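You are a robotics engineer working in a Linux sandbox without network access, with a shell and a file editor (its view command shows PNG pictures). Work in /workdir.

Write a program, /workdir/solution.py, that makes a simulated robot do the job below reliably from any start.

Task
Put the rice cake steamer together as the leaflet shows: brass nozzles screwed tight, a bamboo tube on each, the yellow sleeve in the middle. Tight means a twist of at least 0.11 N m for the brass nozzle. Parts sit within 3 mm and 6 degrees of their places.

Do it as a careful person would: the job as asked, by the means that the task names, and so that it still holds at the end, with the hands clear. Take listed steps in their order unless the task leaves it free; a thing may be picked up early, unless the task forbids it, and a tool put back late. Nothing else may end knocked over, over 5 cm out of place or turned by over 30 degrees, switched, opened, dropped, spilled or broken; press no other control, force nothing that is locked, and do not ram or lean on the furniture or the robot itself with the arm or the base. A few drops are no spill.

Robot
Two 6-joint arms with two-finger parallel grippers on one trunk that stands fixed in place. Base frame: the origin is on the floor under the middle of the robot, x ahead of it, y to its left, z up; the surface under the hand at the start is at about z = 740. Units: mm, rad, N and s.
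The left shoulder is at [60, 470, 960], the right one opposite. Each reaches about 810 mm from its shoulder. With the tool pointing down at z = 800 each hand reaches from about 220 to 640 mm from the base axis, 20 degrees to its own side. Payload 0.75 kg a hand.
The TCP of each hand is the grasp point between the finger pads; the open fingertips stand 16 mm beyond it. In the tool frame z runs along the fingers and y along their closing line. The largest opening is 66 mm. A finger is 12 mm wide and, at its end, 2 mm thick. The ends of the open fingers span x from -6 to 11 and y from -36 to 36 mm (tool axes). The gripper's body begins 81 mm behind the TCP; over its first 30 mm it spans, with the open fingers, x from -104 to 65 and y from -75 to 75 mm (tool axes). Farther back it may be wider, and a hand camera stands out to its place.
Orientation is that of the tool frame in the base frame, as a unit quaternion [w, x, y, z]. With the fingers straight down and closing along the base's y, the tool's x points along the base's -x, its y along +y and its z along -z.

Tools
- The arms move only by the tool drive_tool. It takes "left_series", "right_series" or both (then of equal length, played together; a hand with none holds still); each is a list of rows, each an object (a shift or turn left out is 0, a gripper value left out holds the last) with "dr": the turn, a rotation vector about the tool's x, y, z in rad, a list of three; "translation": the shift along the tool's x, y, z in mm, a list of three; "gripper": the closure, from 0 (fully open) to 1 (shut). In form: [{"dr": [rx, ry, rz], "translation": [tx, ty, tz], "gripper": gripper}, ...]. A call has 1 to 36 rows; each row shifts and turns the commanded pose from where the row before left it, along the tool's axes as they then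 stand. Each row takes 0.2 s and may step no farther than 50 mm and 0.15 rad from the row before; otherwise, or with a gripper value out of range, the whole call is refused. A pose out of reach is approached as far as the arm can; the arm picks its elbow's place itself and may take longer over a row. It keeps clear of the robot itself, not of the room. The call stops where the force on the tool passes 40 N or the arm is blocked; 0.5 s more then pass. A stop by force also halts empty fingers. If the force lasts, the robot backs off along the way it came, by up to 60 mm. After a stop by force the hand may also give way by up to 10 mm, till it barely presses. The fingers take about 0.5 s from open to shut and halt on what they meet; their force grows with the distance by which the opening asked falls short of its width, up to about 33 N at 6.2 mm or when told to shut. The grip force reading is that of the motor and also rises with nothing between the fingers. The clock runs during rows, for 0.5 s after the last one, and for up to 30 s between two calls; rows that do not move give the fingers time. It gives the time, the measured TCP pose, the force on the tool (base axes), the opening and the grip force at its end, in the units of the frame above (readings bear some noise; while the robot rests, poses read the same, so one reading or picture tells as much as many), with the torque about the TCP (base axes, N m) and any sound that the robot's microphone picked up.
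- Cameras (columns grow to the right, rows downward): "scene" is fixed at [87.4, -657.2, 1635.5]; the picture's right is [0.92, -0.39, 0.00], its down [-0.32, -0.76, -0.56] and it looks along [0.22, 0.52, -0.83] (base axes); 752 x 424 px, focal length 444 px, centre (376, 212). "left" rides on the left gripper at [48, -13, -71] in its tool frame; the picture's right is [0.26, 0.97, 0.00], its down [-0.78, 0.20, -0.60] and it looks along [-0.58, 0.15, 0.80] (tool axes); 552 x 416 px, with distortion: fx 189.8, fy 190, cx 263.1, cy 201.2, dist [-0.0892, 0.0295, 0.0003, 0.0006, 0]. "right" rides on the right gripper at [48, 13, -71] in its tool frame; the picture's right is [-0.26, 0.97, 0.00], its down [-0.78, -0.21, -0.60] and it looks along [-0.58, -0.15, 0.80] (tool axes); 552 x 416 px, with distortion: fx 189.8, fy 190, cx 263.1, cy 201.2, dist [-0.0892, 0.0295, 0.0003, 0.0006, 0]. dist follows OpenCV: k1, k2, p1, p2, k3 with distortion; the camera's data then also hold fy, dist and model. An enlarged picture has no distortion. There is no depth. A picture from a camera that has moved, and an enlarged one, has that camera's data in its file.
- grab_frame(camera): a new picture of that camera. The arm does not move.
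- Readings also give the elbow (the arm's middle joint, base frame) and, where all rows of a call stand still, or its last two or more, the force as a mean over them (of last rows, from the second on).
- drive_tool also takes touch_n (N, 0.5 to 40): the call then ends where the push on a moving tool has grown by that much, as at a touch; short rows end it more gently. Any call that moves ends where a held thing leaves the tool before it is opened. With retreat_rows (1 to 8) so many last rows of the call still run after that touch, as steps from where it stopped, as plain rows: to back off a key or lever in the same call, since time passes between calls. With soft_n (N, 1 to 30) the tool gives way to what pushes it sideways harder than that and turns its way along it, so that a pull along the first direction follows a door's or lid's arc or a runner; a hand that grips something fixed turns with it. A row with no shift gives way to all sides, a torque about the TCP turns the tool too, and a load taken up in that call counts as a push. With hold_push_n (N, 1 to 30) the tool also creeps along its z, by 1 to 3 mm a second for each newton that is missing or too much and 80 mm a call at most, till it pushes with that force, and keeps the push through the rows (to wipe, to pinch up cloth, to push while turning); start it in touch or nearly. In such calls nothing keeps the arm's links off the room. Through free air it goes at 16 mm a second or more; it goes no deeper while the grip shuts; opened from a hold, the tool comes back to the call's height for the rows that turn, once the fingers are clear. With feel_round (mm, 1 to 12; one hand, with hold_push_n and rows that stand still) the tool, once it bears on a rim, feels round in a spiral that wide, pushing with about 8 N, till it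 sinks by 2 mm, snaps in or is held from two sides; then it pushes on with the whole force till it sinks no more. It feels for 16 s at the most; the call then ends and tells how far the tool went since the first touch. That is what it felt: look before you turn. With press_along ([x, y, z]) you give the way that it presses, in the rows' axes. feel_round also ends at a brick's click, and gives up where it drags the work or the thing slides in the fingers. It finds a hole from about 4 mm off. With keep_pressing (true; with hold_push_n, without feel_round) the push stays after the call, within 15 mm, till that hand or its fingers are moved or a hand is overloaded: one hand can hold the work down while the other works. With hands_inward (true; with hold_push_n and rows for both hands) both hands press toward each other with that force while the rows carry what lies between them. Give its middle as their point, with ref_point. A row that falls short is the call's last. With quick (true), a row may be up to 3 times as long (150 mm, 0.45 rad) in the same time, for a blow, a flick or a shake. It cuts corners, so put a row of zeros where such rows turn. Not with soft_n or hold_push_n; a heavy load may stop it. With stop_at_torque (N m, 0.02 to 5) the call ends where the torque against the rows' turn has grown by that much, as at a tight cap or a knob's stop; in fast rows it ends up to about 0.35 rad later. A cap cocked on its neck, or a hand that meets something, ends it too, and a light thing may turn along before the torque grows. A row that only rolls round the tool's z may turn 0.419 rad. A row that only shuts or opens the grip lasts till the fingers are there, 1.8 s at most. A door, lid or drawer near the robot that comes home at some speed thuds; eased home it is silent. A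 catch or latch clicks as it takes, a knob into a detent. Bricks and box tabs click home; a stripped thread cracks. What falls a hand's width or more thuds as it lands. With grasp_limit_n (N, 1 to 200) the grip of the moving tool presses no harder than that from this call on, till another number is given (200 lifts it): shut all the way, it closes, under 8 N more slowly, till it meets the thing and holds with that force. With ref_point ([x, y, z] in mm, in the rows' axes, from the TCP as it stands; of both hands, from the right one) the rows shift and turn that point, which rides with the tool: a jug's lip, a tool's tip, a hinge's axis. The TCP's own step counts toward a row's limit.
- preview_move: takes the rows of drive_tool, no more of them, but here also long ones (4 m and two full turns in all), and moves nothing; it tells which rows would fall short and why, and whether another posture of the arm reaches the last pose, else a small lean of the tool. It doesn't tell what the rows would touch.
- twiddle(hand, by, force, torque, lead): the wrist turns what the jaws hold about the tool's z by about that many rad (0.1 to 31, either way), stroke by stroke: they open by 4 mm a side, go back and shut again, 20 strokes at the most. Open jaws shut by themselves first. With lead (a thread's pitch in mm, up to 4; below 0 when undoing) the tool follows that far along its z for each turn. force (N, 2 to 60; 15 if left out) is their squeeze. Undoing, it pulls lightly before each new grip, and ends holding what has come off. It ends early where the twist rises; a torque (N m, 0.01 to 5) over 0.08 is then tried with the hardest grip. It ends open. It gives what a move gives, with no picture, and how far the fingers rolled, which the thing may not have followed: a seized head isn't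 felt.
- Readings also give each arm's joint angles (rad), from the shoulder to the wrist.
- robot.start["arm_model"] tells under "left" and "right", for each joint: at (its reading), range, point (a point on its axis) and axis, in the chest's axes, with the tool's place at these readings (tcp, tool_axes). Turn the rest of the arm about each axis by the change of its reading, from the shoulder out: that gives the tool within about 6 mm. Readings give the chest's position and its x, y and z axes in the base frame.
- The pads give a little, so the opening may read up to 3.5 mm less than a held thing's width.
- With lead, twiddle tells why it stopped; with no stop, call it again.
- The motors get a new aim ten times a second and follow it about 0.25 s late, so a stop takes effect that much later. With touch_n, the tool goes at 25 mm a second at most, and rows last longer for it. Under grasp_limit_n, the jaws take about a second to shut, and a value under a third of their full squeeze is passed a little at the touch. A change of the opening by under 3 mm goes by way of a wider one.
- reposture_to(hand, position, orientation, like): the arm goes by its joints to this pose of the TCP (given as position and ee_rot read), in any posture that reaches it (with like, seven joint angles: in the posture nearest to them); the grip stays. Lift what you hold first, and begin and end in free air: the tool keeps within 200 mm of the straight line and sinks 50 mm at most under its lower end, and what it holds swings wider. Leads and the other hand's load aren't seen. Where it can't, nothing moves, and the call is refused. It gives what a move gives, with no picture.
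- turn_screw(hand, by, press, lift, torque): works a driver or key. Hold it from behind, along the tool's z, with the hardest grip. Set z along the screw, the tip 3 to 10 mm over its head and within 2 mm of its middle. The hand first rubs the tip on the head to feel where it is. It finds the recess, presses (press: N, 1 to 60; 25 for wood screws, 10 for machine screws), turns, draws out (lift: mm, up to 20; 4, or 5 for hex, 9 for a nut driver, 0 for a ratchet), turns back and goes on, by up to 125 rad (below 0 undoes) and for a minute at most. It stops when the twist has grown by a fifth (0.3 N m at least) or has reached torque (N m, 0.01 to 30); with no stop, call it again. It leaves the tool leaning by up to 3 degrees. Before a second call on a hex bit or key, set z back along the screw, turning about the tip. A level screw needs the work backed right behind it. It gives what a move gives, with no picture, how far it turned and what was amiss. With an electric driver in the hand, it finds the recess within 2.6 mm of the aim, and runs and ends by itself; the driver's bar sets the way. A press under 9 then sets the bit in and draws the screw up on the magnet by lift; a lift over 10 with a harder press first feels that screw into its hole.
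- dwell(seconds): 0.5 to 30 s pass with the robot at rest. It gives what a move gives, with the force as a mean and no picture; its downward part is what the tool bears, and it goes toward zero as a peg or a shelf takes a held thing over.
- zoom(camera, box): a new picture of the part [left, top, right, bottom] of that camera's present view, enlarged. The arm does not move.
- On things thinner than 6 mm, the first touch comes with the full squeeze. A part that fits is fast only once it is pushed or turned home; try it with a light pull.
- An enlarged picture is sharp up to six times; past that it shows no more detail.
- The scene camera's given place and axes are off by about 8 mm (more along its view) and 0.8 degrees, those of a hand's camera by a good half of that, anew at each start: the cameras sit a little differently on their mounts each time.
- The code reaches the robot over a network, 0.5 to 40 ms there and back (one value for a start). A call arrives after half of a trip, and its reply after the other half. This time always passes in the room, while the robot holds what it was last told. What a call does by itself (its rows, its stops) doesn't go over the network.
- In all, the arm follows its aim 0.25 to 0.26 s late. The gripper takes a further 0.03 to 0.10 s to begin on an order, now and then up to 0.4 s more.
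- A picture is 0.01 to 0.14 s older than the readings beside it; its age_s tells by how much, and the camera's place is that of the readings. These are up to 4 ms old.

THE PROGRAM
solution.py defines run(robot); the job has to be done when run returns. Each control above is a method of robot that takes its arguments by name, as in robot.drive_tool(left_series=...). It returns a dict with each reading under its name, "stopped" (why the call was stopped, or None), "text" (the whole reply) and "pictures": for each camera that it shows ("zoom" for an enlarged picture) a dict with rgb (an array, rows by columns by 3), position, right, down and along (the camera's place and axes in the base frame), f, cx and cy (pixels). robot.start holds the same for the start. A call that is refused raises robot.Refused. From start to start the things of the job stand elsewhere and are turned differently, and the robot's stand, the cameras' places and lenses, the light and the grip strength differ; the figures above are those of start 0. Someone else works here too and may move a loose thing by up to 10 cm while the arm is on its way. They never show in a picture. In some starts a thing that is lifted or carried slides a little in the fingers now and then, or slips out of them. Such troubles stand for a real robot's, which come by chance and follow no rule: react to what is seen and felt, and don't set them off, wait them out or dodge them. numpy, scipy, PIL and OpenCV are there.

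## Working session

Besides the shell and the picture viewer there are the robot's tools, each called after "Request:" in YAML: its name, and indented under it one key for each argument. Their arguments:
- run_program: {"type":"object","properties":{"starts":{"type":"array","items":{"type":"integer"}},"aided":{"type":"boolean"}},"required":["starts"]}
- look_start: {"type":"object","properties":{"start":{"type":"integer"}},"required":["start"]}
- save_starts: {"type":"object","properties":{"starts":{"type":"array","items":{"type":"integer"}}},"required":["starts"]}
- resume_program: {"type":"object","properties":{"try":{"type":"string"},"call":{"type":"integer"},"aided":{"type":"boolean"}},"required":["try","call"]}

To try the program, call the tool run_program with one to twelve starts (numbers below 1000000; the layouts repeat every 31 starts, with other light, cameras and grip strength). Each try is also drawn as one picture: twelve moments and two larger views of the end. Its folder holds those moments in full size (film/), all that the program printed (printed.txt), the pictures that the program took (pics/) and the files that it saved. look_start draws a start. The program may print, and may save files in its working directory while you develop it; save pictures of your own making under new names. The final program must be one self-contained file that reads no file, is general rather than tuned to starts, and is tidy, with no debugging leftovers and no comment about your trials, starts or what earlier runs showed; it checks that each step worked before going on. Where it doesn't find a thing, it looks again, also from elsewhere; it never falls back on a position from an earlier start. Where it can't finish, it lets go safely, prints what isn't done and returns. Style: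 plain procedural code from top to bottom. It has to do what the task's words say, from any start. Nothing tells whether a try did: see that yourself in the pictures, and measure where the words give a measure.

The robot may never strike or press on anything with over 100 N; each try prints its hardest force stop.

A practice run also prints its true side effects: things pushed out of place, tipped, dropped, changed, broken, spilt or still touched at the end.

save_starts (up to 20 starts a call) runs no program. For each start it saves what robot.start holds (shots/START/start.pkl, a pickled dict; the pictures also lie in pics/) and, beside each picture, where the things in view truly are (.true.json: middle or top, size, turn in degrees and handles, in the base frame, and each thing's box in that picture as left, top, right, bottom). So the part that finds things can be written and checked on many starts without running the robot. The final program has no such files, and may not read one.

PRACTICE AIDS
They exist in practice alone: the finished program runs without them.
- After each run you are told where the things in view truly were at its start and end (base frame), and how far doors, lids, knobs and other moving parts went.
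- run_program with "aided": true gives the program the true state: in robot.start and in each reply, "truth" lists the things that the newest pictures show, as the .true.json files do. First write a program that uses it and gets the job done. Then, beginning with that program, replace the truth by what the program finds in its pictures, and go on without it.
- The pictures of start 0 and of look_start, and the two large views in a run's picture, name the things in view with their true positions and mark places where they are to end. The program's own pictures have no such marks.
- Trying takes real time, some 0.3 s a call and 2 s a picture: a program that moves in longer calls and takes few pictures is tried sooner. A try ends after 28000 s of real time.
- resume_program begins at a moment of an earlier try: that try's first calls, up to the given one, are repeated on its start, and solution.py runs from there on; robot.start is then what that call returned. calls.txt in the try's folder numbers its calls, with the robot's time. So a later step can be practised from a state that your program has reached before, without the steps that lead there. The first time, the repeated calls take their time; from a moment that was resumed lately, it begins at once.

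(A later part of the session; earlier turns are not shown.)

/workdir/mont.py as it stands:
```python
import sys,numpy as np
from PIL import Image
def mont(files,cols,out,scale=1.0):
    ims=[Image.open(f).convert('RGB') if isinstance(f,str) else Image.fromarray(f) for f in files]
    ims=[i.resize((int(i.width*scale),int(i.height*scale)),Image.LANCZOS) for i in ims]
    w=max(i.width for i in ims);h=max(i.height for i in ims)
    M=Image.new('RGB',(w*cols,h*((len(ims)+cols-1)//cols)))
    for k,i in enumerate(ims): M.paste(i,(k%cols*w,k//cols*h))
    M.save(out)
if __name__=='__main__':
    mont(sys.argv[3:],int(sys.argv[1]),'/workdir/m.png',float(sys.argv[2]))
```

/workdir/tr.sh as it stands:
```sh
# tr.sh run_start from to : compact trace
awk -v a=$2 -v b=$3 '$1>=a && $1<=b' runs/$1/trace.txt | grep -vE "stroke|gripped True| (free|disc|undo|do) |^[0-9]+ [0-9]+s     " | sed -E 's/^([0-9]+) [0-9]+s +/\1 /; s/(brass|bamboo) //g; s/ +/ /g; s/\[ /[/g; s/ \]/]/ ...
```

Request:
run_program:
  starts: [3,22]
  aided: true

```text
start 3: the program crashed; ended at 306 s after 206 calls; force stops 0; side effects: none; picture: runs/040_start3/film.png
truly, at the start (base frame, mm): steamer boiler middle [439.0, 24.0, 772.0], turned -94.0 degrees; steamer lid middle [505.0, 319.0, 764.0], turned -91.0 degrees; bamboo tube middle [538.0, -207.0, 795.0], turned -56.0 degrees; red rattan sleeve middle [281.0, -303.0, 767.0], turned 20.0 degrees; bamboo tube middle [588.0, 50.0, 795.0], turned 98.0 degrees; yellow rattan sleeve middle [396.0, -335.0, 777.0], turned -116.0 degrees; bamboo tube middle [311.0, -167.0, 805.0], turned -64.0 degrees; green rattan sleeve middle [470.0, -411.0, 767.0], turned -134.0 degrees; brass nozzle middle [359.0, 354.0, 767.0], turned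 6.0 degrees; brass nozzle middle [329.0, 24.0, 757.0], turned 56.0 degrees; brass nozzle middle [315.0, -97.0, 757.0], turned -10.0 degrees; nozzle board middle [465.0, 320.0, 756.0], turned -91.0 degrees; tube board middle [410.0, -255.0, 756.0], turned -90.0 degrees; steamer leaflet middle [750.0, 19.0, 873.0], turned -82.0 degrees
truly, at the end (base frame, mm): steamer boiler middle [439.0, 24.0, 772.0], turned -94.0 degrees; steamer lid middle [505.0, 319.0, 764.0], turned -91.0 degrees; bamboo tube middle [538.0, -207.0, 795.0], turned -56.0 degrees; red rattan sleeve middle [281.0, -303.0, 767.0], turned 20.0 degrees; bamboo tube middle [588.0, 50.0, 795.0], turned 98.0 degrees; yellow rattan sleeve middle [396.0, -335.0, 777.0], turned -116.0 degrees; bamboo tube middle [311.0, -167.0, 805.0], turned -64.0 degrees; green rattan sleeve middle [470.0, -411.0, 767.0], turned -134.0 degrees; brass nozzle middle [375.0, 352.0, 764.0], turned 129.0 degrees; brass nozzle middle [329.0, 24.0, 757.0], turned 56.0 degrees; brass nozzle middle [315.0, -97.0, 757.0], turned -10.0 degrees; nozzle board middle [465.0, 320.0, 756.0], turned -91.0 degrees; tube board middle [410.0, -255.0, 756.0], turned -90.0 degrees; red tea towel middle [452.0, -746.0, 762.0]
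trouble the brass nozzle isn't seen where it should be
Traceback (most recent call last):
  File "solution.py", line 2439, in run
    raise RuntimeError('end of experiment')
RuntimeError: end of experiment

start 22: the program crashed; ended at 244 s after 161 calls; force stops 0; side effects: none; picture: runs/040_start22/film.png
truly, at the start (base frame, mm): steamer boiler middle [490.0, -75.0, 772.0], turned -90.0 degrees; steamer lid middle [471.0, 219.0, 764.0], turned -90.0 degrees; bamboo tube middle [320.0, -193.0, 795.0], turned -20.0 degrees; red rattan sleeve middle [473.0, -282.0, 777.0], turned 67.0 degrees; bamboo tube middle [402.0, -102.0, 795.0], turned -54.0 degrees; yellow rattan sleeve middle [350.0, -285.0, 777.0], turned -108.0 degrees; bamboo tube middle [315.0, -133.0, 795.0], turned -64.0 degrees; green rattan sleeve middle [433.0, -358.0, 777.0], turned 28.0 degrees; brass nozzle middle [308.0, 346.0, 767.0], turned -100.0 degrees; brass nozzle middle [278.0, 100.0, 757.0], turned 155.0 degrees; brass nozzle middle [307.0, 13.0, 757.0], turned 14.0 degrees; nozzle board middle [431.0, 220.0, 756.0], turned -90.0 degrees; tube board middle [397.0, -387.0, 756.0], turned -87.0 degrees; steamer leaflet middle [720.0, -63.0, 873.0], turned -101.0 degrees
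truly, at the end (base frame, mm): steamer boiler middle [490.0, -75.0, 772.0], turned -90.0 degrees; steamer lid middle [471.0, 219.0, 764.0], turned -90.0 degrees; bamboo tube middle [320.0, -193.0, 795.0], turned -20.0 degrees; red rattan sleeve middle [473.0, -282.0, 777.0], turned 67.0 degrees; bamboo tube middle [402.0, -102.0, 795.0], turned -54.0 degrees; yellow rattan sleeve middle [350.0, -285.0, 777.0], turned -108.0 degrees; bamboo tube middle [315.0, -133.0, 795.0], turned -64.0 degrees; green rattan sleeve middle [433.0, -358.0, 777.0], turned 28.0 degrees; brass nozzle middle [349.0, 310.0, 767.0], turned -89.0 degrees; brass nozzle middle [278.0, 100.0, 757.0], turned 155.0 degrees; brass nozzle middle [307.0, 13.0, 757.0], turned 14.0 degrees; nozzle board middle [431.0, 220.0, 756.0], turned -90.0 degrees; tube board middle [397.0, -387.0, 756.0], turned -87.0 degrees
Traceback (most recent call last):
  File "solution.py", line 2439, in run
    raise RuntimeError('end of experiment')
RuntimeError: end of experiment
```

```bash
cd /workdir; cp final_038.py solution.py; for d in $(ls -d runs/*_start3 runs/*_start22 | sort | tail -2); do echo $d; sh tr.sh ${d#runs/} 62 900 | cut -c1-150; done
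```

```text
runs/040_start22
65 meas nozzle [306.8 347.6 750.4] yaw-0 d [-1.4 0.1 0.4] 0.88 TRUE [308,346,767] -100 T0
137 SURVEY 0 [[0.3,-0.0,-0.1,-1.2,-1.9,-0.4],[1.2,0.2,-0.1,-3.8,0.3,-0.5]]
137 SIZE 40
137 grasp left nozzle lean 90 cost 14.5 [369.8 264. 773.1] z[-8.6 50.4] yaw-80 to [347.5 306.7 762.8] z[-12.1 -33.1] yaw-110
142 meas nozzle [368.7 266.5 771.3] z[-8.9 50.1] yaw-83 d [-1.2 2.5 -1.8] 0.83 TRUE [366,277,764] -115 T118
153 meas nozzle [347.6 307.5 777.4] z[-12. -33.4] yaw-109 d [0.9 1.6 -0.4] 0.93 TRUE [345,295,791] -89 T38
157 lowered 0.4 in 4 at entry 1.2 end 1.2 [-3.3,0.0,2.3]
161 meas nozzle [348.6 312.2 750.2] yaw-110 d [2.2 11.8 0.2] 0.88 TRUE [349,310,767] -89 T0
runs/040_start3
65 meas nozzle [359. 355. 750.2] yaw-0 d [-0.8 1.6 0.2] 0.83 TRUE [359,354,767] 6 T0
138 SURVEY 0 [[-0.8,-0.3,0.0,2.5,1.1,-1.7],[0.6,0.1,-0.0,-2.0,-0.6,-0.1]]
138 SIZE 40
138 grasp left nozzle lean 75 cost 15.1 [383.6 344.4 769.9] z[-31.1 48.1] yaw-159 to [371.4 353.8 762.8] z[17.6 30.5] yaw60
143 meas nozzle [383.6 344.4 769.9] z[-31.1 48.1] yaw121 d [0. 0. 0.] 0.27 TRUE [375,352,764] 129 T118
143 PRINT trouble the nozzle isn't seen where it should be
206 SURVEY 1 [[-0.8,-0.3,0.0,2.5,1.1,-1.7],[0.6,0.1,-0.0,-2.0,-0.6,-0.1]]
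```

```bash
cd /workdir; grep "  *brass nozzle None" runs/040_start3/trace.txt | tail -6; python mont.py 3 1 runs/040_start3/d0143*.jpg runs/040_start22/d0142*.jpg runs/040_start22/d0153*.jpg; sed -n '/^def visible_edges/,$p' src/c_see.py
```

```text
138 208s     brass nozzle None [383.6 344.4 769.9] z[-31.1  48.1] yaw121.6
138 208s     brass nozzle None [316.  -97.2 740. ] z[0. 0.] yaw0.0
138 208s     brass nozzle None [329.9  24.1 740. ] z[0. 0.] yaw-0.0
206 306s     brass nozzle None [383.1 352.9 742.9] z[-9.1  1.7] yaw180.0
206 306s     brass nozzle None [315.8 -97.2 740. ] z[0. 0.] yaw0.0
206 306s     brass nozzle None [330.  24. 740.] z[0. 0.] yaw-0.0
def visible_edges(view, form, T, others):
    edges = outline(form, apply(inverse(T), place(view.camera)))
    points, tangents = apply(T, edges[:, :3]), edges[:, 3:] @ T[:3, :3].T
    shown = unhidden(view, points, others)
    return points[shown], tangents[shown]


def crossing_edges(view, form, T, others):
    """How many visible edge points run across the way that most of them run. It takes both ways to fix a place."""
    tangents = visible_edges(view, form, T, others)[1][:, :2]
    return np.linalg.eigvalsh(tangents.T @ tangents)[0]


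def match_edges(view, points, tangents, reach):
    """For each point: how far the picture's edge lies beside it (mm), how clear it is, and
    how that distance changes as the point moves."""
    pixels = project(view, points)[0]
    slope = np.stack([project(view, points + 0.1 * e)[0] - pixels for e in np.eye(3)], -1) / 0.1
    along = unit(np.einsum("nij,nj->ni", slope, tangents) + 1e-9)
    across = np.c_[-along[:, 1], along[:, 0]]
    pull = np.einsum("ni,nij->nj", across, slope)
    scale = length(pull)
    span = np.maximum(reach * scale, 1.6)
    steps = np.arange(-np.ceil(min(span.max(), 60)) - 1, np.ceil(min(span.max(), 60)) + 1.1, 0.7)
    steps -= steps.mean()
    probes = (pixels[:, None] + steps[:, None] * across[:, None]).astype(np.float32)
    gx, gy = (cv2.remap(g, probes, None, cv2.INTER_LINEAR) for g in (view.gx, view.gy))
    a, b = across[:, :1, None], across[:, 1:, None]
    crossing = length(gx * a + gy * b)
    strength = (crossing - 1.5 * length(gy * a - gx * b)) * lookup(view.usable, probes, False)
    left, mid, right = crossing[:, :-2], crossing[:, 1:-1], crossing[:, 2:]
    strength, steps = strength[:, 1:-1], steps[1:-1]
    crests = (mid >= left) & (mid > right) & (strength > 0.5 * view.faint)
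    clear = strength / (np.abs(strength) + view.faint)
    merit = crests * clear * np.exp(-0.7 * (steps / span[:, None]) ** 2) * (np.abs(steps) <= span[:, None])
    n, best = np.arange(len(points)), merit.argmax(1)
    fine = 0.35 * (right - left)[n, best] / np.maximum((2 * mid - left - right)[n, best], 1e-9)
    found = merit[n, best] > 0
    return np.where(found, steps[best] + fine, 0) / scale, found * clear[n, best], pull / scale[:, None], scale


def robust_step(found, reach, firm, away):
    """A least-squares step that discounts stray edges, and the share of the edges that match after it.

    found has a row for each edge point: its distance, clearness and scale, and the distance's derivatives."""
    off, clear, scale, J = found[:, 0], found[:, 1], found[:, 2], found[:, 3:]
    spread, step = np.hypot(0.3, 0.4 / scale), np.zeros(len(away))
    for loose in (0.6 * reach, 0.4 * reach, 0.25 * reach, 0.25 * reach):
        w = clear / (1 + ((off - J @ step) / np.maximum(loose, spread)) ** 2) ** 2 / spread**2 / 6
        step = np.linalg.solve(J.T @ (J * w[:, None]) + firm, J.T @ (w * off) - firm @ away)
    return step, np.mean(clear * np.exp(-0.5 * ((off - J @ step) / (1.3 * spread)) ** 2))


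def fit(views, form, T, shift, tilt, reaches, others=()):
    """Move a pose till the form's outline lies on the pictures' edges. Gives it and the share that matches.

    shift (mm) and tilt (degrees) tell how far it may move along and about the base's axes."""
    first, firm, share = T, np.diag(1 / (np.r_[shift, np.radians(tilt)] + 1e-5) ** 2), 0.0
    for reach in reaches:
        found = []
        for view in views:
            points, tangents = visible_edges(view, form, T, others)
            if len(points) >= 15:
                off, clear, pull, scale = match_edges(view, points, tangents, reach)
                found.append(np.c_[off, clear, scale, pull, np.cross(points - place(T), pull)])
        if not found:
            return first, 0.0
        away = np.r_[place(T) - place(first), turn_vector(T[:3, :3] @ first[:3, :3].T)]
        step, share = robust_step(np.vstack(found), reach, firm, away)
        T = frame(turn(step[3:]) @ T[:3, :3], place(T) + step[:3])
    return T, share


def scan(views, form, poses, shifts, step, others=(), count=2):
    """The poses whose outlines lie best on the pictures' edges, each tried at all the shifts (step mm apart)."""
    scores = np.zeros((len(poses), len(shifts)))
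    for view in views:
        doubled = ((view.gx + np.complex64(1j) * view.gy) ** 2).sum(2)
        doubled *= view.usable / (np.abs(doubled) + np.float32(1.5 * view.faint) ** 2)
        blur = np.clip(0.35 * step * view.f[0] / project(view, place(poses[0]))[1], 0.7, 12)
        field = cv2.GaussianBlur(np.dstack([doubled.real, doubled.imag]), (0, 0), blur).view(np.complex64)[..., 0]
        field *= max(1, blur / 2)
        for score, T in zip(scores, poses):
            points, tangents = visible_edges(view, form, T, others)
            few = slice(0, None, len(points) // 70 + 1)
            along = (project(view, points[few] + 0.1 * tangents[few])[0] - project(view, points[few])[0]) @ [1, 1j]
            found = lookup(field, project(view, points[few] + shifts[:, None])[0])
            score -= (found * np.exp(-2j * np.angle(along))).real.sum(1) / (len(along) + 15)
    return [at(shifts[scores[k].argmax()]) @ poses[k] for k in np.argsort(-scores.max(1))[:count]]
```

View /workdir/m.png

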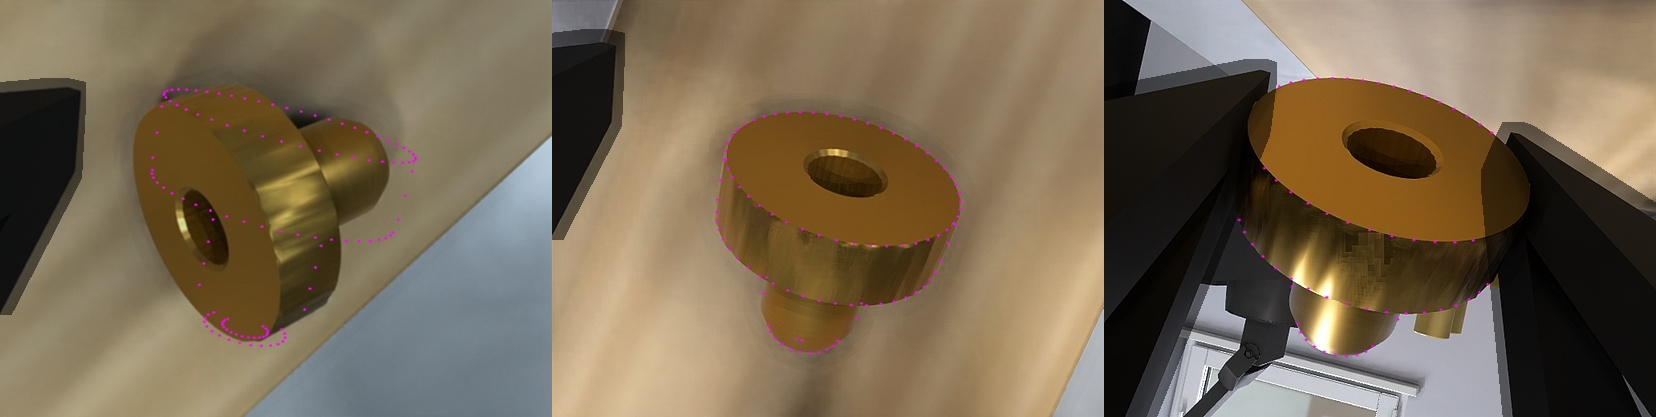

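```bash
cd /workdir && cmp solution.py final_038.py && echo same; wc -l src/*.py; diff -r src src_038 | head -300
```

```text
same
   137 src/a_core.py
   135 src/b_move.py
   222 src/c_see.py
   173 src/d_calib.py
   158 src/e_parts.py
   343 src/f_find.py
   125 src/g_room.py
   390 src/h_plan.py
   311 src/i_act.py
   260 src/j_main.py
  2254 total
diff -r src/g_room.py src_038/g_room.py
86c86
<     for T, least in ((A, np.clip(slack(hand, backward(hand, A)) - 0.01, -0.5, -0.04)), (B, -0.04)):
---
>     for T in (A, B):
88c88
<         q = q[np.cumprod(slack(hand, q) > least) > 0]
---
>         q = q[np.cumprod(slack(hand, q) > -0.04) > 0]
diff -r src/h_plan.py src_038/h_plan.py
14,15d13
< # A fallen nozzle lies with its spigot's tip on the table. It may also be gripped across its disc, with these leans.
< FALLEN_TILT, DISC_SIZE, DISC_LEANS = 119, 40, np.outer((1, -1), (75, 90, 105, 120, 135, 155)).ravel()
30,39c28
<     cost += (height != g.heights[0]) + 0.4 * (depth != g.depths[0])
<     if kind != "nozzle":
<         return poses, cost
<     across_disc = pointing(DISC_TOP / 2 * Z, 0, np.radians(DISC_LEANS)) @ at(-5 * Z)
<     return np.vstack([poses, across_disc]), np.r_[cost, np.full(len(across_disc), 5)]
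< 
< 
< def thickness(kind, grip):
<     """What a grip has between the pads."""
<     return DISC_SIZE if kind == "nozzle" and grip[2, 3] < DISC_TOP else GRIPS[kind].size
---
>     return poses, cost + (height != g.heights[0]) + 0.4 * (depth != g.depths[0])
58,61c47
<         size = thickness(kind, tools[g])
<         apt = (size != DISC_SIZE) | (tilt_of(poses) > 0.5)
<         if apt.any():
<             table[h, g, apt] = awkwardness(list(SIDE)[h], poses[apt] @ tools[g], size + spare, around, lift)
---
>         table[h, g] = awkwardness(list(SIDE)[h], poses @ tools[g], GRIPS[kind].size + spare, around, lift)
84c70
< @lru_cache(24)
---
> @lru_cache(64)
86,90c72,75
<     """The hand's points in each pose that could pick a part if it stood alone; numbers holds the part's pose."""
<     starts, tools = alike(kind, np.reshape(numbers, (4, 4)), True), grips(kind)[0]
<     clouds = [apply(grip, hand_cloud(thickness(kind, grip) + OPEN_WIDE)[::2]) for grip in tools]
<     fine = np.argwhere(np.isfinite(costs(kind, starts, OPEN_WIDE, surroundings([]), 100)).any(0))
<     return np.array([apply(starts[k], clouds[g]) for g, k in fine], np.float32)
---
>     """The tool poses that could pick a part if it stood alone; numbers holds its pose."""
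>     starts = alike(kind, np.reshape(numbers, (4, 4)), True)
>     g, k = np.nonzero(np.isfinite(costs(kind, starts, OPEN_WIDE, surroundings([]), 100)).any(0))
>     return starts[k] @ grips(kind)[0][g]
97c82
<     picks = lone_picks(kind, tuple(pose.flat))
---
>     picks, cloud = lone_picks(kind, tuple(pose.flat)), hand_cloud(GRIPS[kind].size + OPEN_WIDE)[::2]
99c84
<         points = np.abs(apply(inverse(boiler), picks[k::12]))
---
>         points = np.abs(apply(inverse(boiler) @ picks[k::12], cloud))
118c103
<         cloud = hand_cloud(thickness(thing.kind, way.grip), thing, inverse(way.grip))
---
>         cloud = hand_cloud(GRIPS[thing.kind].size, thing, inverse(way.grip))
152c137
< def free_spots(picks, keep_off):
---
> def free_spots(thing, heights, keep_off):
154d138
<     thing, heights = picks.thing, picks.heights
167,174c151,152
< def cost_of_righting(poses, around):
<     """The cost of picking a nozzle from each lying pose by a grip that can stand it up."""
<     righting = [tilt_of(grips("nozzle")[0]) > 1.5] * len(SIDE)
<     return 16 + costs("nozzle", poses, OPEN_WIDE, around, 100, righting).min((0, 1))
< 
< 
< def set_down_poses(picks, spot, tilt):
<     """A part's poses on a spot: upright, and with this tilt to all sides where there is room."""
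---
> def set_down_poses(picks, spot):
>     """A part's poses on a spot and their costs: upright, or else lying; a nozzle drops onto its foot from a slant."""
176c154
<     poses = at(spot + 0.5 * Z) @ resting_poses(kind, (0, tilt, -tilt), range(0, 360, 10))
---
>     poses = at(spot + 0.5 * Z) @ resting_poses(kind, (0, 38 if kind == "nozzle" else 90), range(0, 360, 10))
178,202c156,157
<     return np.vstack([alike(kind, poses[0]), poses[1:][roomy]])
< 
< 
< def way_to_spot(picks, spot, boiler, target):
<     """A way to set a part on a spot: upright, or else lying.
< 
<     A fallen nozzle drops onto its foot from a slant; failing that, it is laid so that the next grip can do it."""
<     kind, wanted = picks.thing.kind, np.isfinite(picks.costs.min(2))
<     fallen = kind == "nozzle" and tilt_of(picks.thing.pose) > 1
<     goals = set_down_poses(picks, spot, 38 if kind == "nozzle" else 90)
<     way = best_way(picks, goals, costs(kind, goals, OPEN_WIDE, picks.around, 100, wanted) + 4.5 * tilt_of(goals))
<     if way is None and fallen:
<         goals = set_down_poses(picks, spot, FALLEN_TILT)
<         righting = cost_of_righting(goals, picks.around)
<         way = best_way(picks, goals, costs(kind, goals, OPEN_WIDE, picks.around, 100, wanted) + righting)
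<     if way is None:
<         return None
<     rest = way.goal if tilt_of(way.goal) > 1 else goals[0]
<     way.under, way.entry = None, 0
<     if target:
<         again = costs(kind, alike(kind, rest, True), OPEN_WIDE, picks.around, 100, np.isfinite(target.costs.min(2)))
<         way.onward = (again.min(2) + target.costs.min(2) + grips(kind)[1]).min(initial=10 if fallen else np.inf)
<     else:
<         way.onward = np.inf if barred(kind, rest, boiler) else 0
<     return way
---
>     poses = np.vstack([alike(kind, poses[0]), poses[1:][roomy]])
>     return poses, 4.5 * tilt_of(poses)
209c164,165
<     spots, spot_costs = free_spots(picks, np.vstack([*stud_places(path), *map(corners, keep_off)]))
---
>     thing, kind, best = picks.thing, picks.thing.kind, None
>     spots, spot_costs = free_spots(thing, picks.heights, np.vstack([*stud_places(path), *map(corners, keep_off)]))
213c169
<     tried, best = np.full((1, 3), np.inf), None
---
>     wanted, tried = np.isfinite(picks.costs.min(2)), np.full((1, 3), np.inf)
220c176,177
<         way = way_to_spot(picks, spots[k], path[-1], target)
---
>         goals, extra = set_down_poses(picks, spots[k])
>         way = best_way(picks, goals, costs(kind, goals, OPEN_WIDE, picks.around, 100, wanted) + extra)
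221a179,186
>             rest = way.goal if tilt_of(way.goal) > 1 else goals[0]
>             way.under, way.entry, way.onward = None, 0, 0
>             if target:
>                 useful = np.isfinite(target.costs.min(2))
>                 again = costs(kind, alike(kind, rest, True), OPEN_WIDE, picks.around, 100, useful)
>                 way.onward = (again.min(2) + target.costs.min(2) + grips(kind)[1]).min()
>             elif barred(kind, rest, path[-1]):
>                 continue
260c225
<     others, options = but(thing, S.things), drag_grips(thing, path)
---
>     others, options, width = but(thing, S.things), drag_grips(thing, path), GRIPS[thing.kind].size + OPEN_WIDE
263d227
<         width = thickness(thing.kind, way.grip) + OPEN_WIDE
diff -r src/i_act.py src_038/i_act.py
67c67
<     hand, thing, size = way.hand, way.thing, thickness(way.thing.kind, way.grip)
---
>     hand, thing, size = way.hand, way.thing, GRIPS[way.thing.kind].size
81c81
<     S.held, S.hold, S.held_size, S.taken_at = thing, inverse(way.grip), size, T
---
>     S.held, S.hold, S.taken_at = thing, inverse(way.grip), T
89c89
<     jaws(hand, S.held_size + spare)
---
>     jaws(hand, GRIPS[thing.kind].size + spare)
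234c234
< SPIGOT, DISC = Bag(height=31.5, size=18), Bag(height=20, size=DISC_SIZE)  # where a nozzle is gripped for turning
---
> SPIGOT, DISC = Bag(height=31.5, size=18), Bag(height=20, size=40)  # where a nozzle is gripped for turning
diff -r src/j_main.py src_038/j_main.py
22c22
<         if slack(hand, backward(hand, T)) > 0.12:
---
>         if slack(hand, backward(hand, T)) > 0:
207c207
<         if S.held and S.taken_at is not None and opening(hand) > S.held_size - 5:
---
>         if S.held and S.taken_at is not None and opening(hand) > GRIPS[S.held.kind].size - 5:
```

```bash
cd /workdir && cat src/i_act.py
```

```text
# ---------------------------------------------------------------- looking, picking and putting

CLOSE_REACHES, GOOD_FIT = (5, 3, 2, 1.2, 0.8, 0.6), 0.42
LET_GO_BELOW = {"lid": 4.5, "nozzle": 2.5, "tube": 12, "sleeve": 12}  # heights from which a part finds its seat


def look(hand, things):
    """An enlarged view of these things."""
    blank = S.arm[hand].blank
    points = apply(inverse(camera_of(hand, motors(hand))), np.vstack([corners(t) for t in things]))
    size = np.array(blank.usable.shape[::-1], float)
    pixels = project(blank, points)[0].clip(0, size)
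    half = size / 2 * np.clip(((np.ptp(pixels, axis=0) + 40) / size).max(), 0.2, 1)
    centre = np.clip((pixels.min(0) + pixels.max(0)) / 2, half, size - half)
    return hand_view(hand, snapshot(hand, np.r_[centre - half, centre + half]))


def measure(view, thing, shift, tilt, variants=np.eye(4)[None]):
    """Fit a thing to a close view. If it doesn't fit well, it is searched for nearby, also in turned variants."""
    others = but(thing, S.things)
    T, share = fit([view], thing.form, thing.pose, shift, tilt, CLOSE_REACHES, others)
    if share < 0.6:
        poses, across = at(place(thing.pose)) @ variants @ at(-place(thing.pose)) @ thing.pose, np.arange(-14, 15, 2)
        for heights in ([0], (-10, -5, 5, 10)):
            for guess in scan([view], thing.form, poses, grid(across, across, heights), 2, others):
                other, better = fit([view], thing.form, guess, shift, tilt, CLOSE_REACHES[1:], others)
                T, share = (other, better) if better > share + 0.04 else (T, share)
    if share < GOOD_FIT:
        raise Trouble(f"the {thing} isn't seen where it should be")
    thing.pose = T
    if thing is S.lid:
        follow_lid()


def measure_resting(view, thing):
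    flat, lying = thing.kind not in HEIGHT, tilt_of(thing.pose) > 1
    level = tilt_of(thing.pose) < 0.02 and thing.stud is None and thing is not S.lid
    turns = (0, -4, 4, -8, 8) if flat else (0, -12, 12, -24, 24, -36, 36) if lying else (0,)
    height, rock = (1.5, 0) if level else (2, 2)
    measure(view, thing, (4, 4, height), (rock, rock, 3 * (flat or lying)), about(Z, np.radians(turns)))


def measure_held(hand, view):
    """The thing may have slid or swung between the pads."""
    S.held.pose = tool(hand) @ S.hold
    swings = np.array([frame(turn(angle * tool(hand)[:3, 1]), 0 * Z) for angle in np.radians(np.arange(-20, 21, 5))])
    measure(view, S.held, (3, 3, 3), (4, 4, 3 * (S.held is S.lid)), swings)
    S.hold = inverse(tool(hand)) @ S.held.pose


def hover_over(thing, T):
    """The tool pose T, raised till the fingertips are over the thing."""
    extra = 0 if thing.kind in HEIGHT else 20
    return at((corners(thing)[:, 2].max() + 16 + 12 + extra - T[2, 3]) * Z) @ T


def close_on(hand, thing, size):
    jaws(hand, 0)
    if not max(1, size - 4.5) < opening(hand) < size + 2.5:
        raise Trouble(f"the fingers didn't close on the {thing}")


def grasp(way):
    """Measure a thing from just above, and grip it. Tells whether it stood near enough to the plan for that."""
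    hand, thing, size = way.hand, way.thing, thickness(way.thing.kind, way.grip)
    grip = inverse(thing.pose) @ way.start @ way.grip
    take_turn(hand)
    travel(hand, hover_over(thing, thing.pose @ grip), size + OPEN_WIDE)
    measure_resting(look(hand, [thing]), thing)
    T = thing.pose @ grip
    if gap(T, way.start @ way.grip)[0] > 7:
        if thing is S.boiler:  # from so near, any two long edges may pass for its walls
            raise Trouble("the boiler isn't where it was")
        return False
    settle(hand, hover_over(thing, T), within=2.5)
    line(hand, at(5 * Z) @ T, 50)
    settle(hand, T, within=0.9)
    close_on(hand, thing, size)
    S.held, S.hold, S.held_size, S.taken_at = thing, inverse(way.grip), size, T
    return True


def release(hand, spare):
    """Let go, and lift the fingers clear."""
    thing, S.held = S.held, None
    thing.pose = tool(hand) @ S.hold
    jaws(hand, S.held_size + spare)
    line(hand, hover_over(thing, tool(hand)), 60)


def lower(hand, goal, entry, floor=0.0):
    """Lower the held thing till it is down at the floor or bears on something, and give its height over the goal.

    Just over the height of entry it waits till it is in line. A joint may stick for a few steps in free air."""
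    def offset():
        return (apply(tool(hand), place(S.hold)) - place(goal)) @ axes

    axes = goal[:3, :3] if tilt_of(goal) < 0.1 else np.eye(3)
    stalled, waits, free_sag = 0, 5 * (entry > 0), S.arm[hand].sag
    while offset()[2] > floor + 0.6 and stalled < (6 if S.reply[hand + "_wrist_force"][2] > 8 else 16):
        before = offset()[2]
        step = np.clip(before - 3, 2.5, 16) if before < entry - 4 else 3.5 if before > entry + 6 else 2.5
        if waits and entry + 0.5 < before < entry + 4 and length(offset()[:2]) > 0.8:
            step, waits = 0.3, waits - 1
        step_to(hand, at(max(before - step, floor - 1) * axes[:, 2]) @ goal @ inverse(S.hold))
        sunk = before - offset()[2]
        stalled = 0 if sunk > 0.6 * step else stalled + min(step - sunk, step)
    S.arm[hand].sag = free_sag
    return offset()[2]


def aim_at(view, under, relative):
    """Measure what a thing is to go on, and give the goal that lies so from it. The rest of the steamer moves along."""
    before = under.pose
    measure_resting(view, under)
    if under is S.boiler and gap(before, under.pose)[0] < 3:
        under.pose = between(before, under.pose, 0.5)  # the held lid hides most of the boiler
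    goal = under.pose @ relative
    if under.stud is not None:
        join_lid_and_boiler(at(place(under.pose - before) * (1, 1, 0)) @ S.lid.pose)
    return goal


def put(way):
    """Bring the held thing over its goal, measure both there, and lower it. If it sticks, try a little aside."""
    hand, thing, under, goal = way.hand, way.thing, way.under, way.goal
    relative, limit = (inverse(under.pose) @ goal, LET_GO_BELOW[thing.kind]) if under else (None, 7)

    def above(T):
        return at((way.entry + HOVER) * Z) @ T @ inverse(S.hold)

    def go(T):
        travel(hand, T)
        thing.pose = tool(hand) @ S.hold

    in_sight = under and showing(hand, opening(hand), above(goal)[None], [under])[0] > 0.35
    if under and not in_sight:
        across = np.arange(-120, 121, 30)
        shifts = grid(across, across, (40, 80))
        outlook = viewpoint([under], [hand], at(shifts) @ above(goal), length(shifts) / 80)
        if outlook:
            go(outlook.pose)
            goal = aim_at(look(hand, [under]), under, relative)
    for attempt in range(7):
        go(above(goal))
        view = look(hand, [thing, under] if in_sight else [thing])
        measure_held(hand, view)
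        goal = aim_at(view, under, relative) if in_sight else goal
        if gap(S.hold, inverse(way.grip))[1] > 0.35:
            raise Trouble(f"the {thing} has swung in the fingers")
        aim = at(apply(about(Z, 2.5 * attempt), 2 * X * (attempt > 1))) @ goal
        settle(hand, above(aim), place(S.hold), 2.5)
        left = lower(hand, aim, way.entry, -7 * (under is S.boiler))
        if left < -6.4:
            raise Trouble(f"nothing bears the {thing}")
        if left > limit:
            thing.pose = tool(hand) @ S.hold
            measure_held(hand, look(hand, [thing]))
            left = (thing.pose - goal)[2, 3]
        needs_new_grip = thing is S.lid and gap(S.hold, inverse(way.grip))[0] > 4 and left < SKIRT + 4
        if left < limit or needs_new_grip:
            return
    raise Trouble(f"the {thing} doesn't go down into its place")


def is_in_place(view, part):
    """The part is sought on its seat, and also above it."""
    fits = [fit([view], part.form, at(z * Z) @ part.pose, (2, 2, 2), (1.5, 1.5, 0), CLOSE_REACHES, but(part, S.things))
            for z in (0, 6, 14, 28)]
    seated = max([share for T, share in fits if sits_on(part.stud, part.kind, T)], default=0)
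    return bool(seated > max(FAIR_FIT, max(share for _, share in fits) - 0.03))


def carry(way):
    """Move a thing, and see that it has come to rest as it should."""
    hand, thing = way.hand, way.thing
    if not grasp(way):
        return
    thing.stud, thing.turned, thing.tight = None, 0.0, False
    put(way)
    release(hand, OPEN_NARROW if way.under else OPEN_WIDE)
    if way.under is S.boiler:
        S.lid_on, S.checked = True, False
    elif way.under:
        thing.stud = way.stud
        follow_lid()
        S.checked = is_in_place(look(hand, [thing]), thing) and bool(loose_parts())
    else:
        if tilt_of(thing.pose) < 1:
            x, y, _ = apply(thing.pose, 10 * Z)
            thing.pose = at([x, y, level_at(place(thing.pose))]) @ about(Z, yaw_of(thing.pose))
        measure_resting(look(hand, [thing]), thing)
        straighten(thing)


def drag(way, goal):
    """Slide the boiler over the table, by its wall or by a thing that sits on it."""
    hand, thing = way.hand, way.thing
    if not grasp(way):
        return
    start, S.taken_at = tool(hand) @ S.hold, None
    goal = at((start - goal)[2, 3] * Z) @ goal
    lift = at(6 * Z * (thing is S.boiler))
    far, angle = gap(start, goal)
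    poses = [lift @ between(start, goal, share) @ inverse(S.hold) for share in eased((far + 150 * angle) / 9)]
    drive(hand, backward(hand, np.array(poses)))
    settle(hand, goal @ inverse(S.hold), place(S.hold), 2.5)
    release(hand, OPEN_NARROW)
    if S.lid_on:
        join_lid_and_boiler(thing.pose)
        S.checked = False
    else:
        thing.pose = on_the_table(thing.pose)
        measure_resting(look_down_on([thing]), thing)


def look_down_on(things):
    """A view of the boiler, or of the lid and the boiler, from well above."""
    heading, lean, distance = grid(np.radians(np.arange(0, 360, 30)), np.radians((0, 14, 28)), (130, 170, 210)).T
    poses = pointing(middle(things[0]), yaw_of(things[0].pose) + heading, lean) @ at(-distance[:, None] * Z)
    outlook = viewpoint(things, list(SIDE), poses, distance / 60)
    if outlook is None:
        raise Trouble(f"no camera gets a view of the {things[0]}")
    take_turn(outlook.hand)
    travel(outlook.hand, outlook.pose, WIDEST)
    return look(outlook.hand, things + mounted_parts())


# ---------------------------------------------------------------- screwing

PITCH, STROKE = 1.5, 5.4
SPIGOT, DISC = Bag(height=31.5, size=18), Bag(height=20, size=DISC_SIZE)  # where a nozzle is gripped for turning
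FREE_TURN, WHOLE_TURN = 5.2 * np.pi, 6.2 * np.pi  # a nozzle turns freely at least so far, and is down after so far
WRIST_STIFFNESS = 7.3  # N m for each rad that the last joint lags behind its aim
TWIST_SNUG, TWIST_TIGHT, TWIST_MOST = 0.1, 0.16, 0.26  # N m; the job asks for 0.11


def twist(hand):
    return SIDE[hand] * (motors(hand)[5] - S.arm[hand].aim[5]) * WRIST_STIFFNESS


def turn_nozzle(hand, nozzle, angle):
    """Gives the twist that the nozzle then takes."""
    roll(hand, angle, angle * PITCH / (2 * np.pi))
    nozzle.turned += angle
    return twist(hand) - np.mean(S.arm[hand].idle_twists)


def run_down(hand, nozzle):
    """One quick stroke by the spigot, where the pads slip before they can do harm. Tells whether the nozzle is snug."""
    end, twists = nozzle.turned + STROKE, [0]
    while nozzle.turned < end - 0.01:
        step = 0.8 if nozzle.turned < FREE_TURN and twists[-1] < TWIST_SNUG else 0.27
        twists.append(turn_nozzle(hand, nozzle, min(step, end - nozzle.turned)))
        if (min(twists[-2:]) > TWIST_SNUG or twists[-1] > 1.4 * TWIST_SNUG or nozzle.turned > WHOLE_TURN
                or opening(hand) < SPIGOT.size - 2.5):
            return True
    return False


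def tighten(hand, nozzle):
    """One slow stroke by the disc, where the pads have more leverage. Tells whether the nozzle is tight."""
    end, twists = nozzle.turned + STROKE - 0.12, []
    while nozzle.turned < end:
        twists.append(turn_nozzle(hand, nozzle, 0.12 if len(twists) > 2 and max(twists[-3:]) < 0.08 else 0.04))
        if twists[-1] > TWIST_MOST or sum(twists[-6:]) / 6 > TWIST_TIGHT:
            return True
    return False


def screw(nozzle):
    """Screw a nozzle down, stroke by stroke, till the twist shows that it is tight."""
    hand = min(SIDE, key=lambda hand: length(place(nozzle.pose) - shoulder(hand)))
    wrist = backward(hand, pointing(place(nozzle.pose) + SPIGOT.height * Z))[5] - S.arm[hand].offsets[5]

    def pose(height):
        return pointing(apply(nozzle.pose, 16 * Z) + (height - 16) * Z, STROKE / 2 - SIDE[hand] * wrist)

    def remeasure():
        measure(look(hand, [nozzle]), nozzle, (3, 3, 2), (2, 2, 0))

    take_turn(hand)
    travel(hand, pose(SPIGOT.height + 30), SPIGOT.size + OPEN_NARROW)
    remeasure()
    snug = False
    for _ in range(9):
        grip = DISC if snug or nozzle.turned > WHOLE_TURN else SPIGOT
        if grip is DISC:
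            jaws(hand, DISC.size + OPEN_NARROW)
        line(hand, pose(grip.height + 4), 40)
        settle(hand, pose(grip.height), within=0.5)
        roll(hand, 0.1)
        S.arm[hand].idle_twists.append(twist(hand))
        close_on(hand, nozzle, grip.size)
        if grip is SPIGOT:
            roll(hand, 0, 2.0)
            snug, tight = run_down(hand, nozzle), False
        else:
            tight = tighten(hand, nozzle)
        jaws(hand, grip.size + OPEN_NARROW)
        rise(hand, SPIGOT.height + 9 - grip.height, 40)
        roll(hand, SIDE[hand] * motors(hand)[5] - STROKE / 2)
        remeasure()
        offset = place(nozzle.pose) - place(seat("nozzle", nozzle.stud))
        if tight and offset[2] < (0.9 if nozzle.turned > FREE_TURN else 0.6) * THREAD:
            nozzle.tight = True
            join_lid_and_boiler(at(offset) @ S.lid.pose)
            return
    raise Trouble("a nozzle doesn't come up tight")
```

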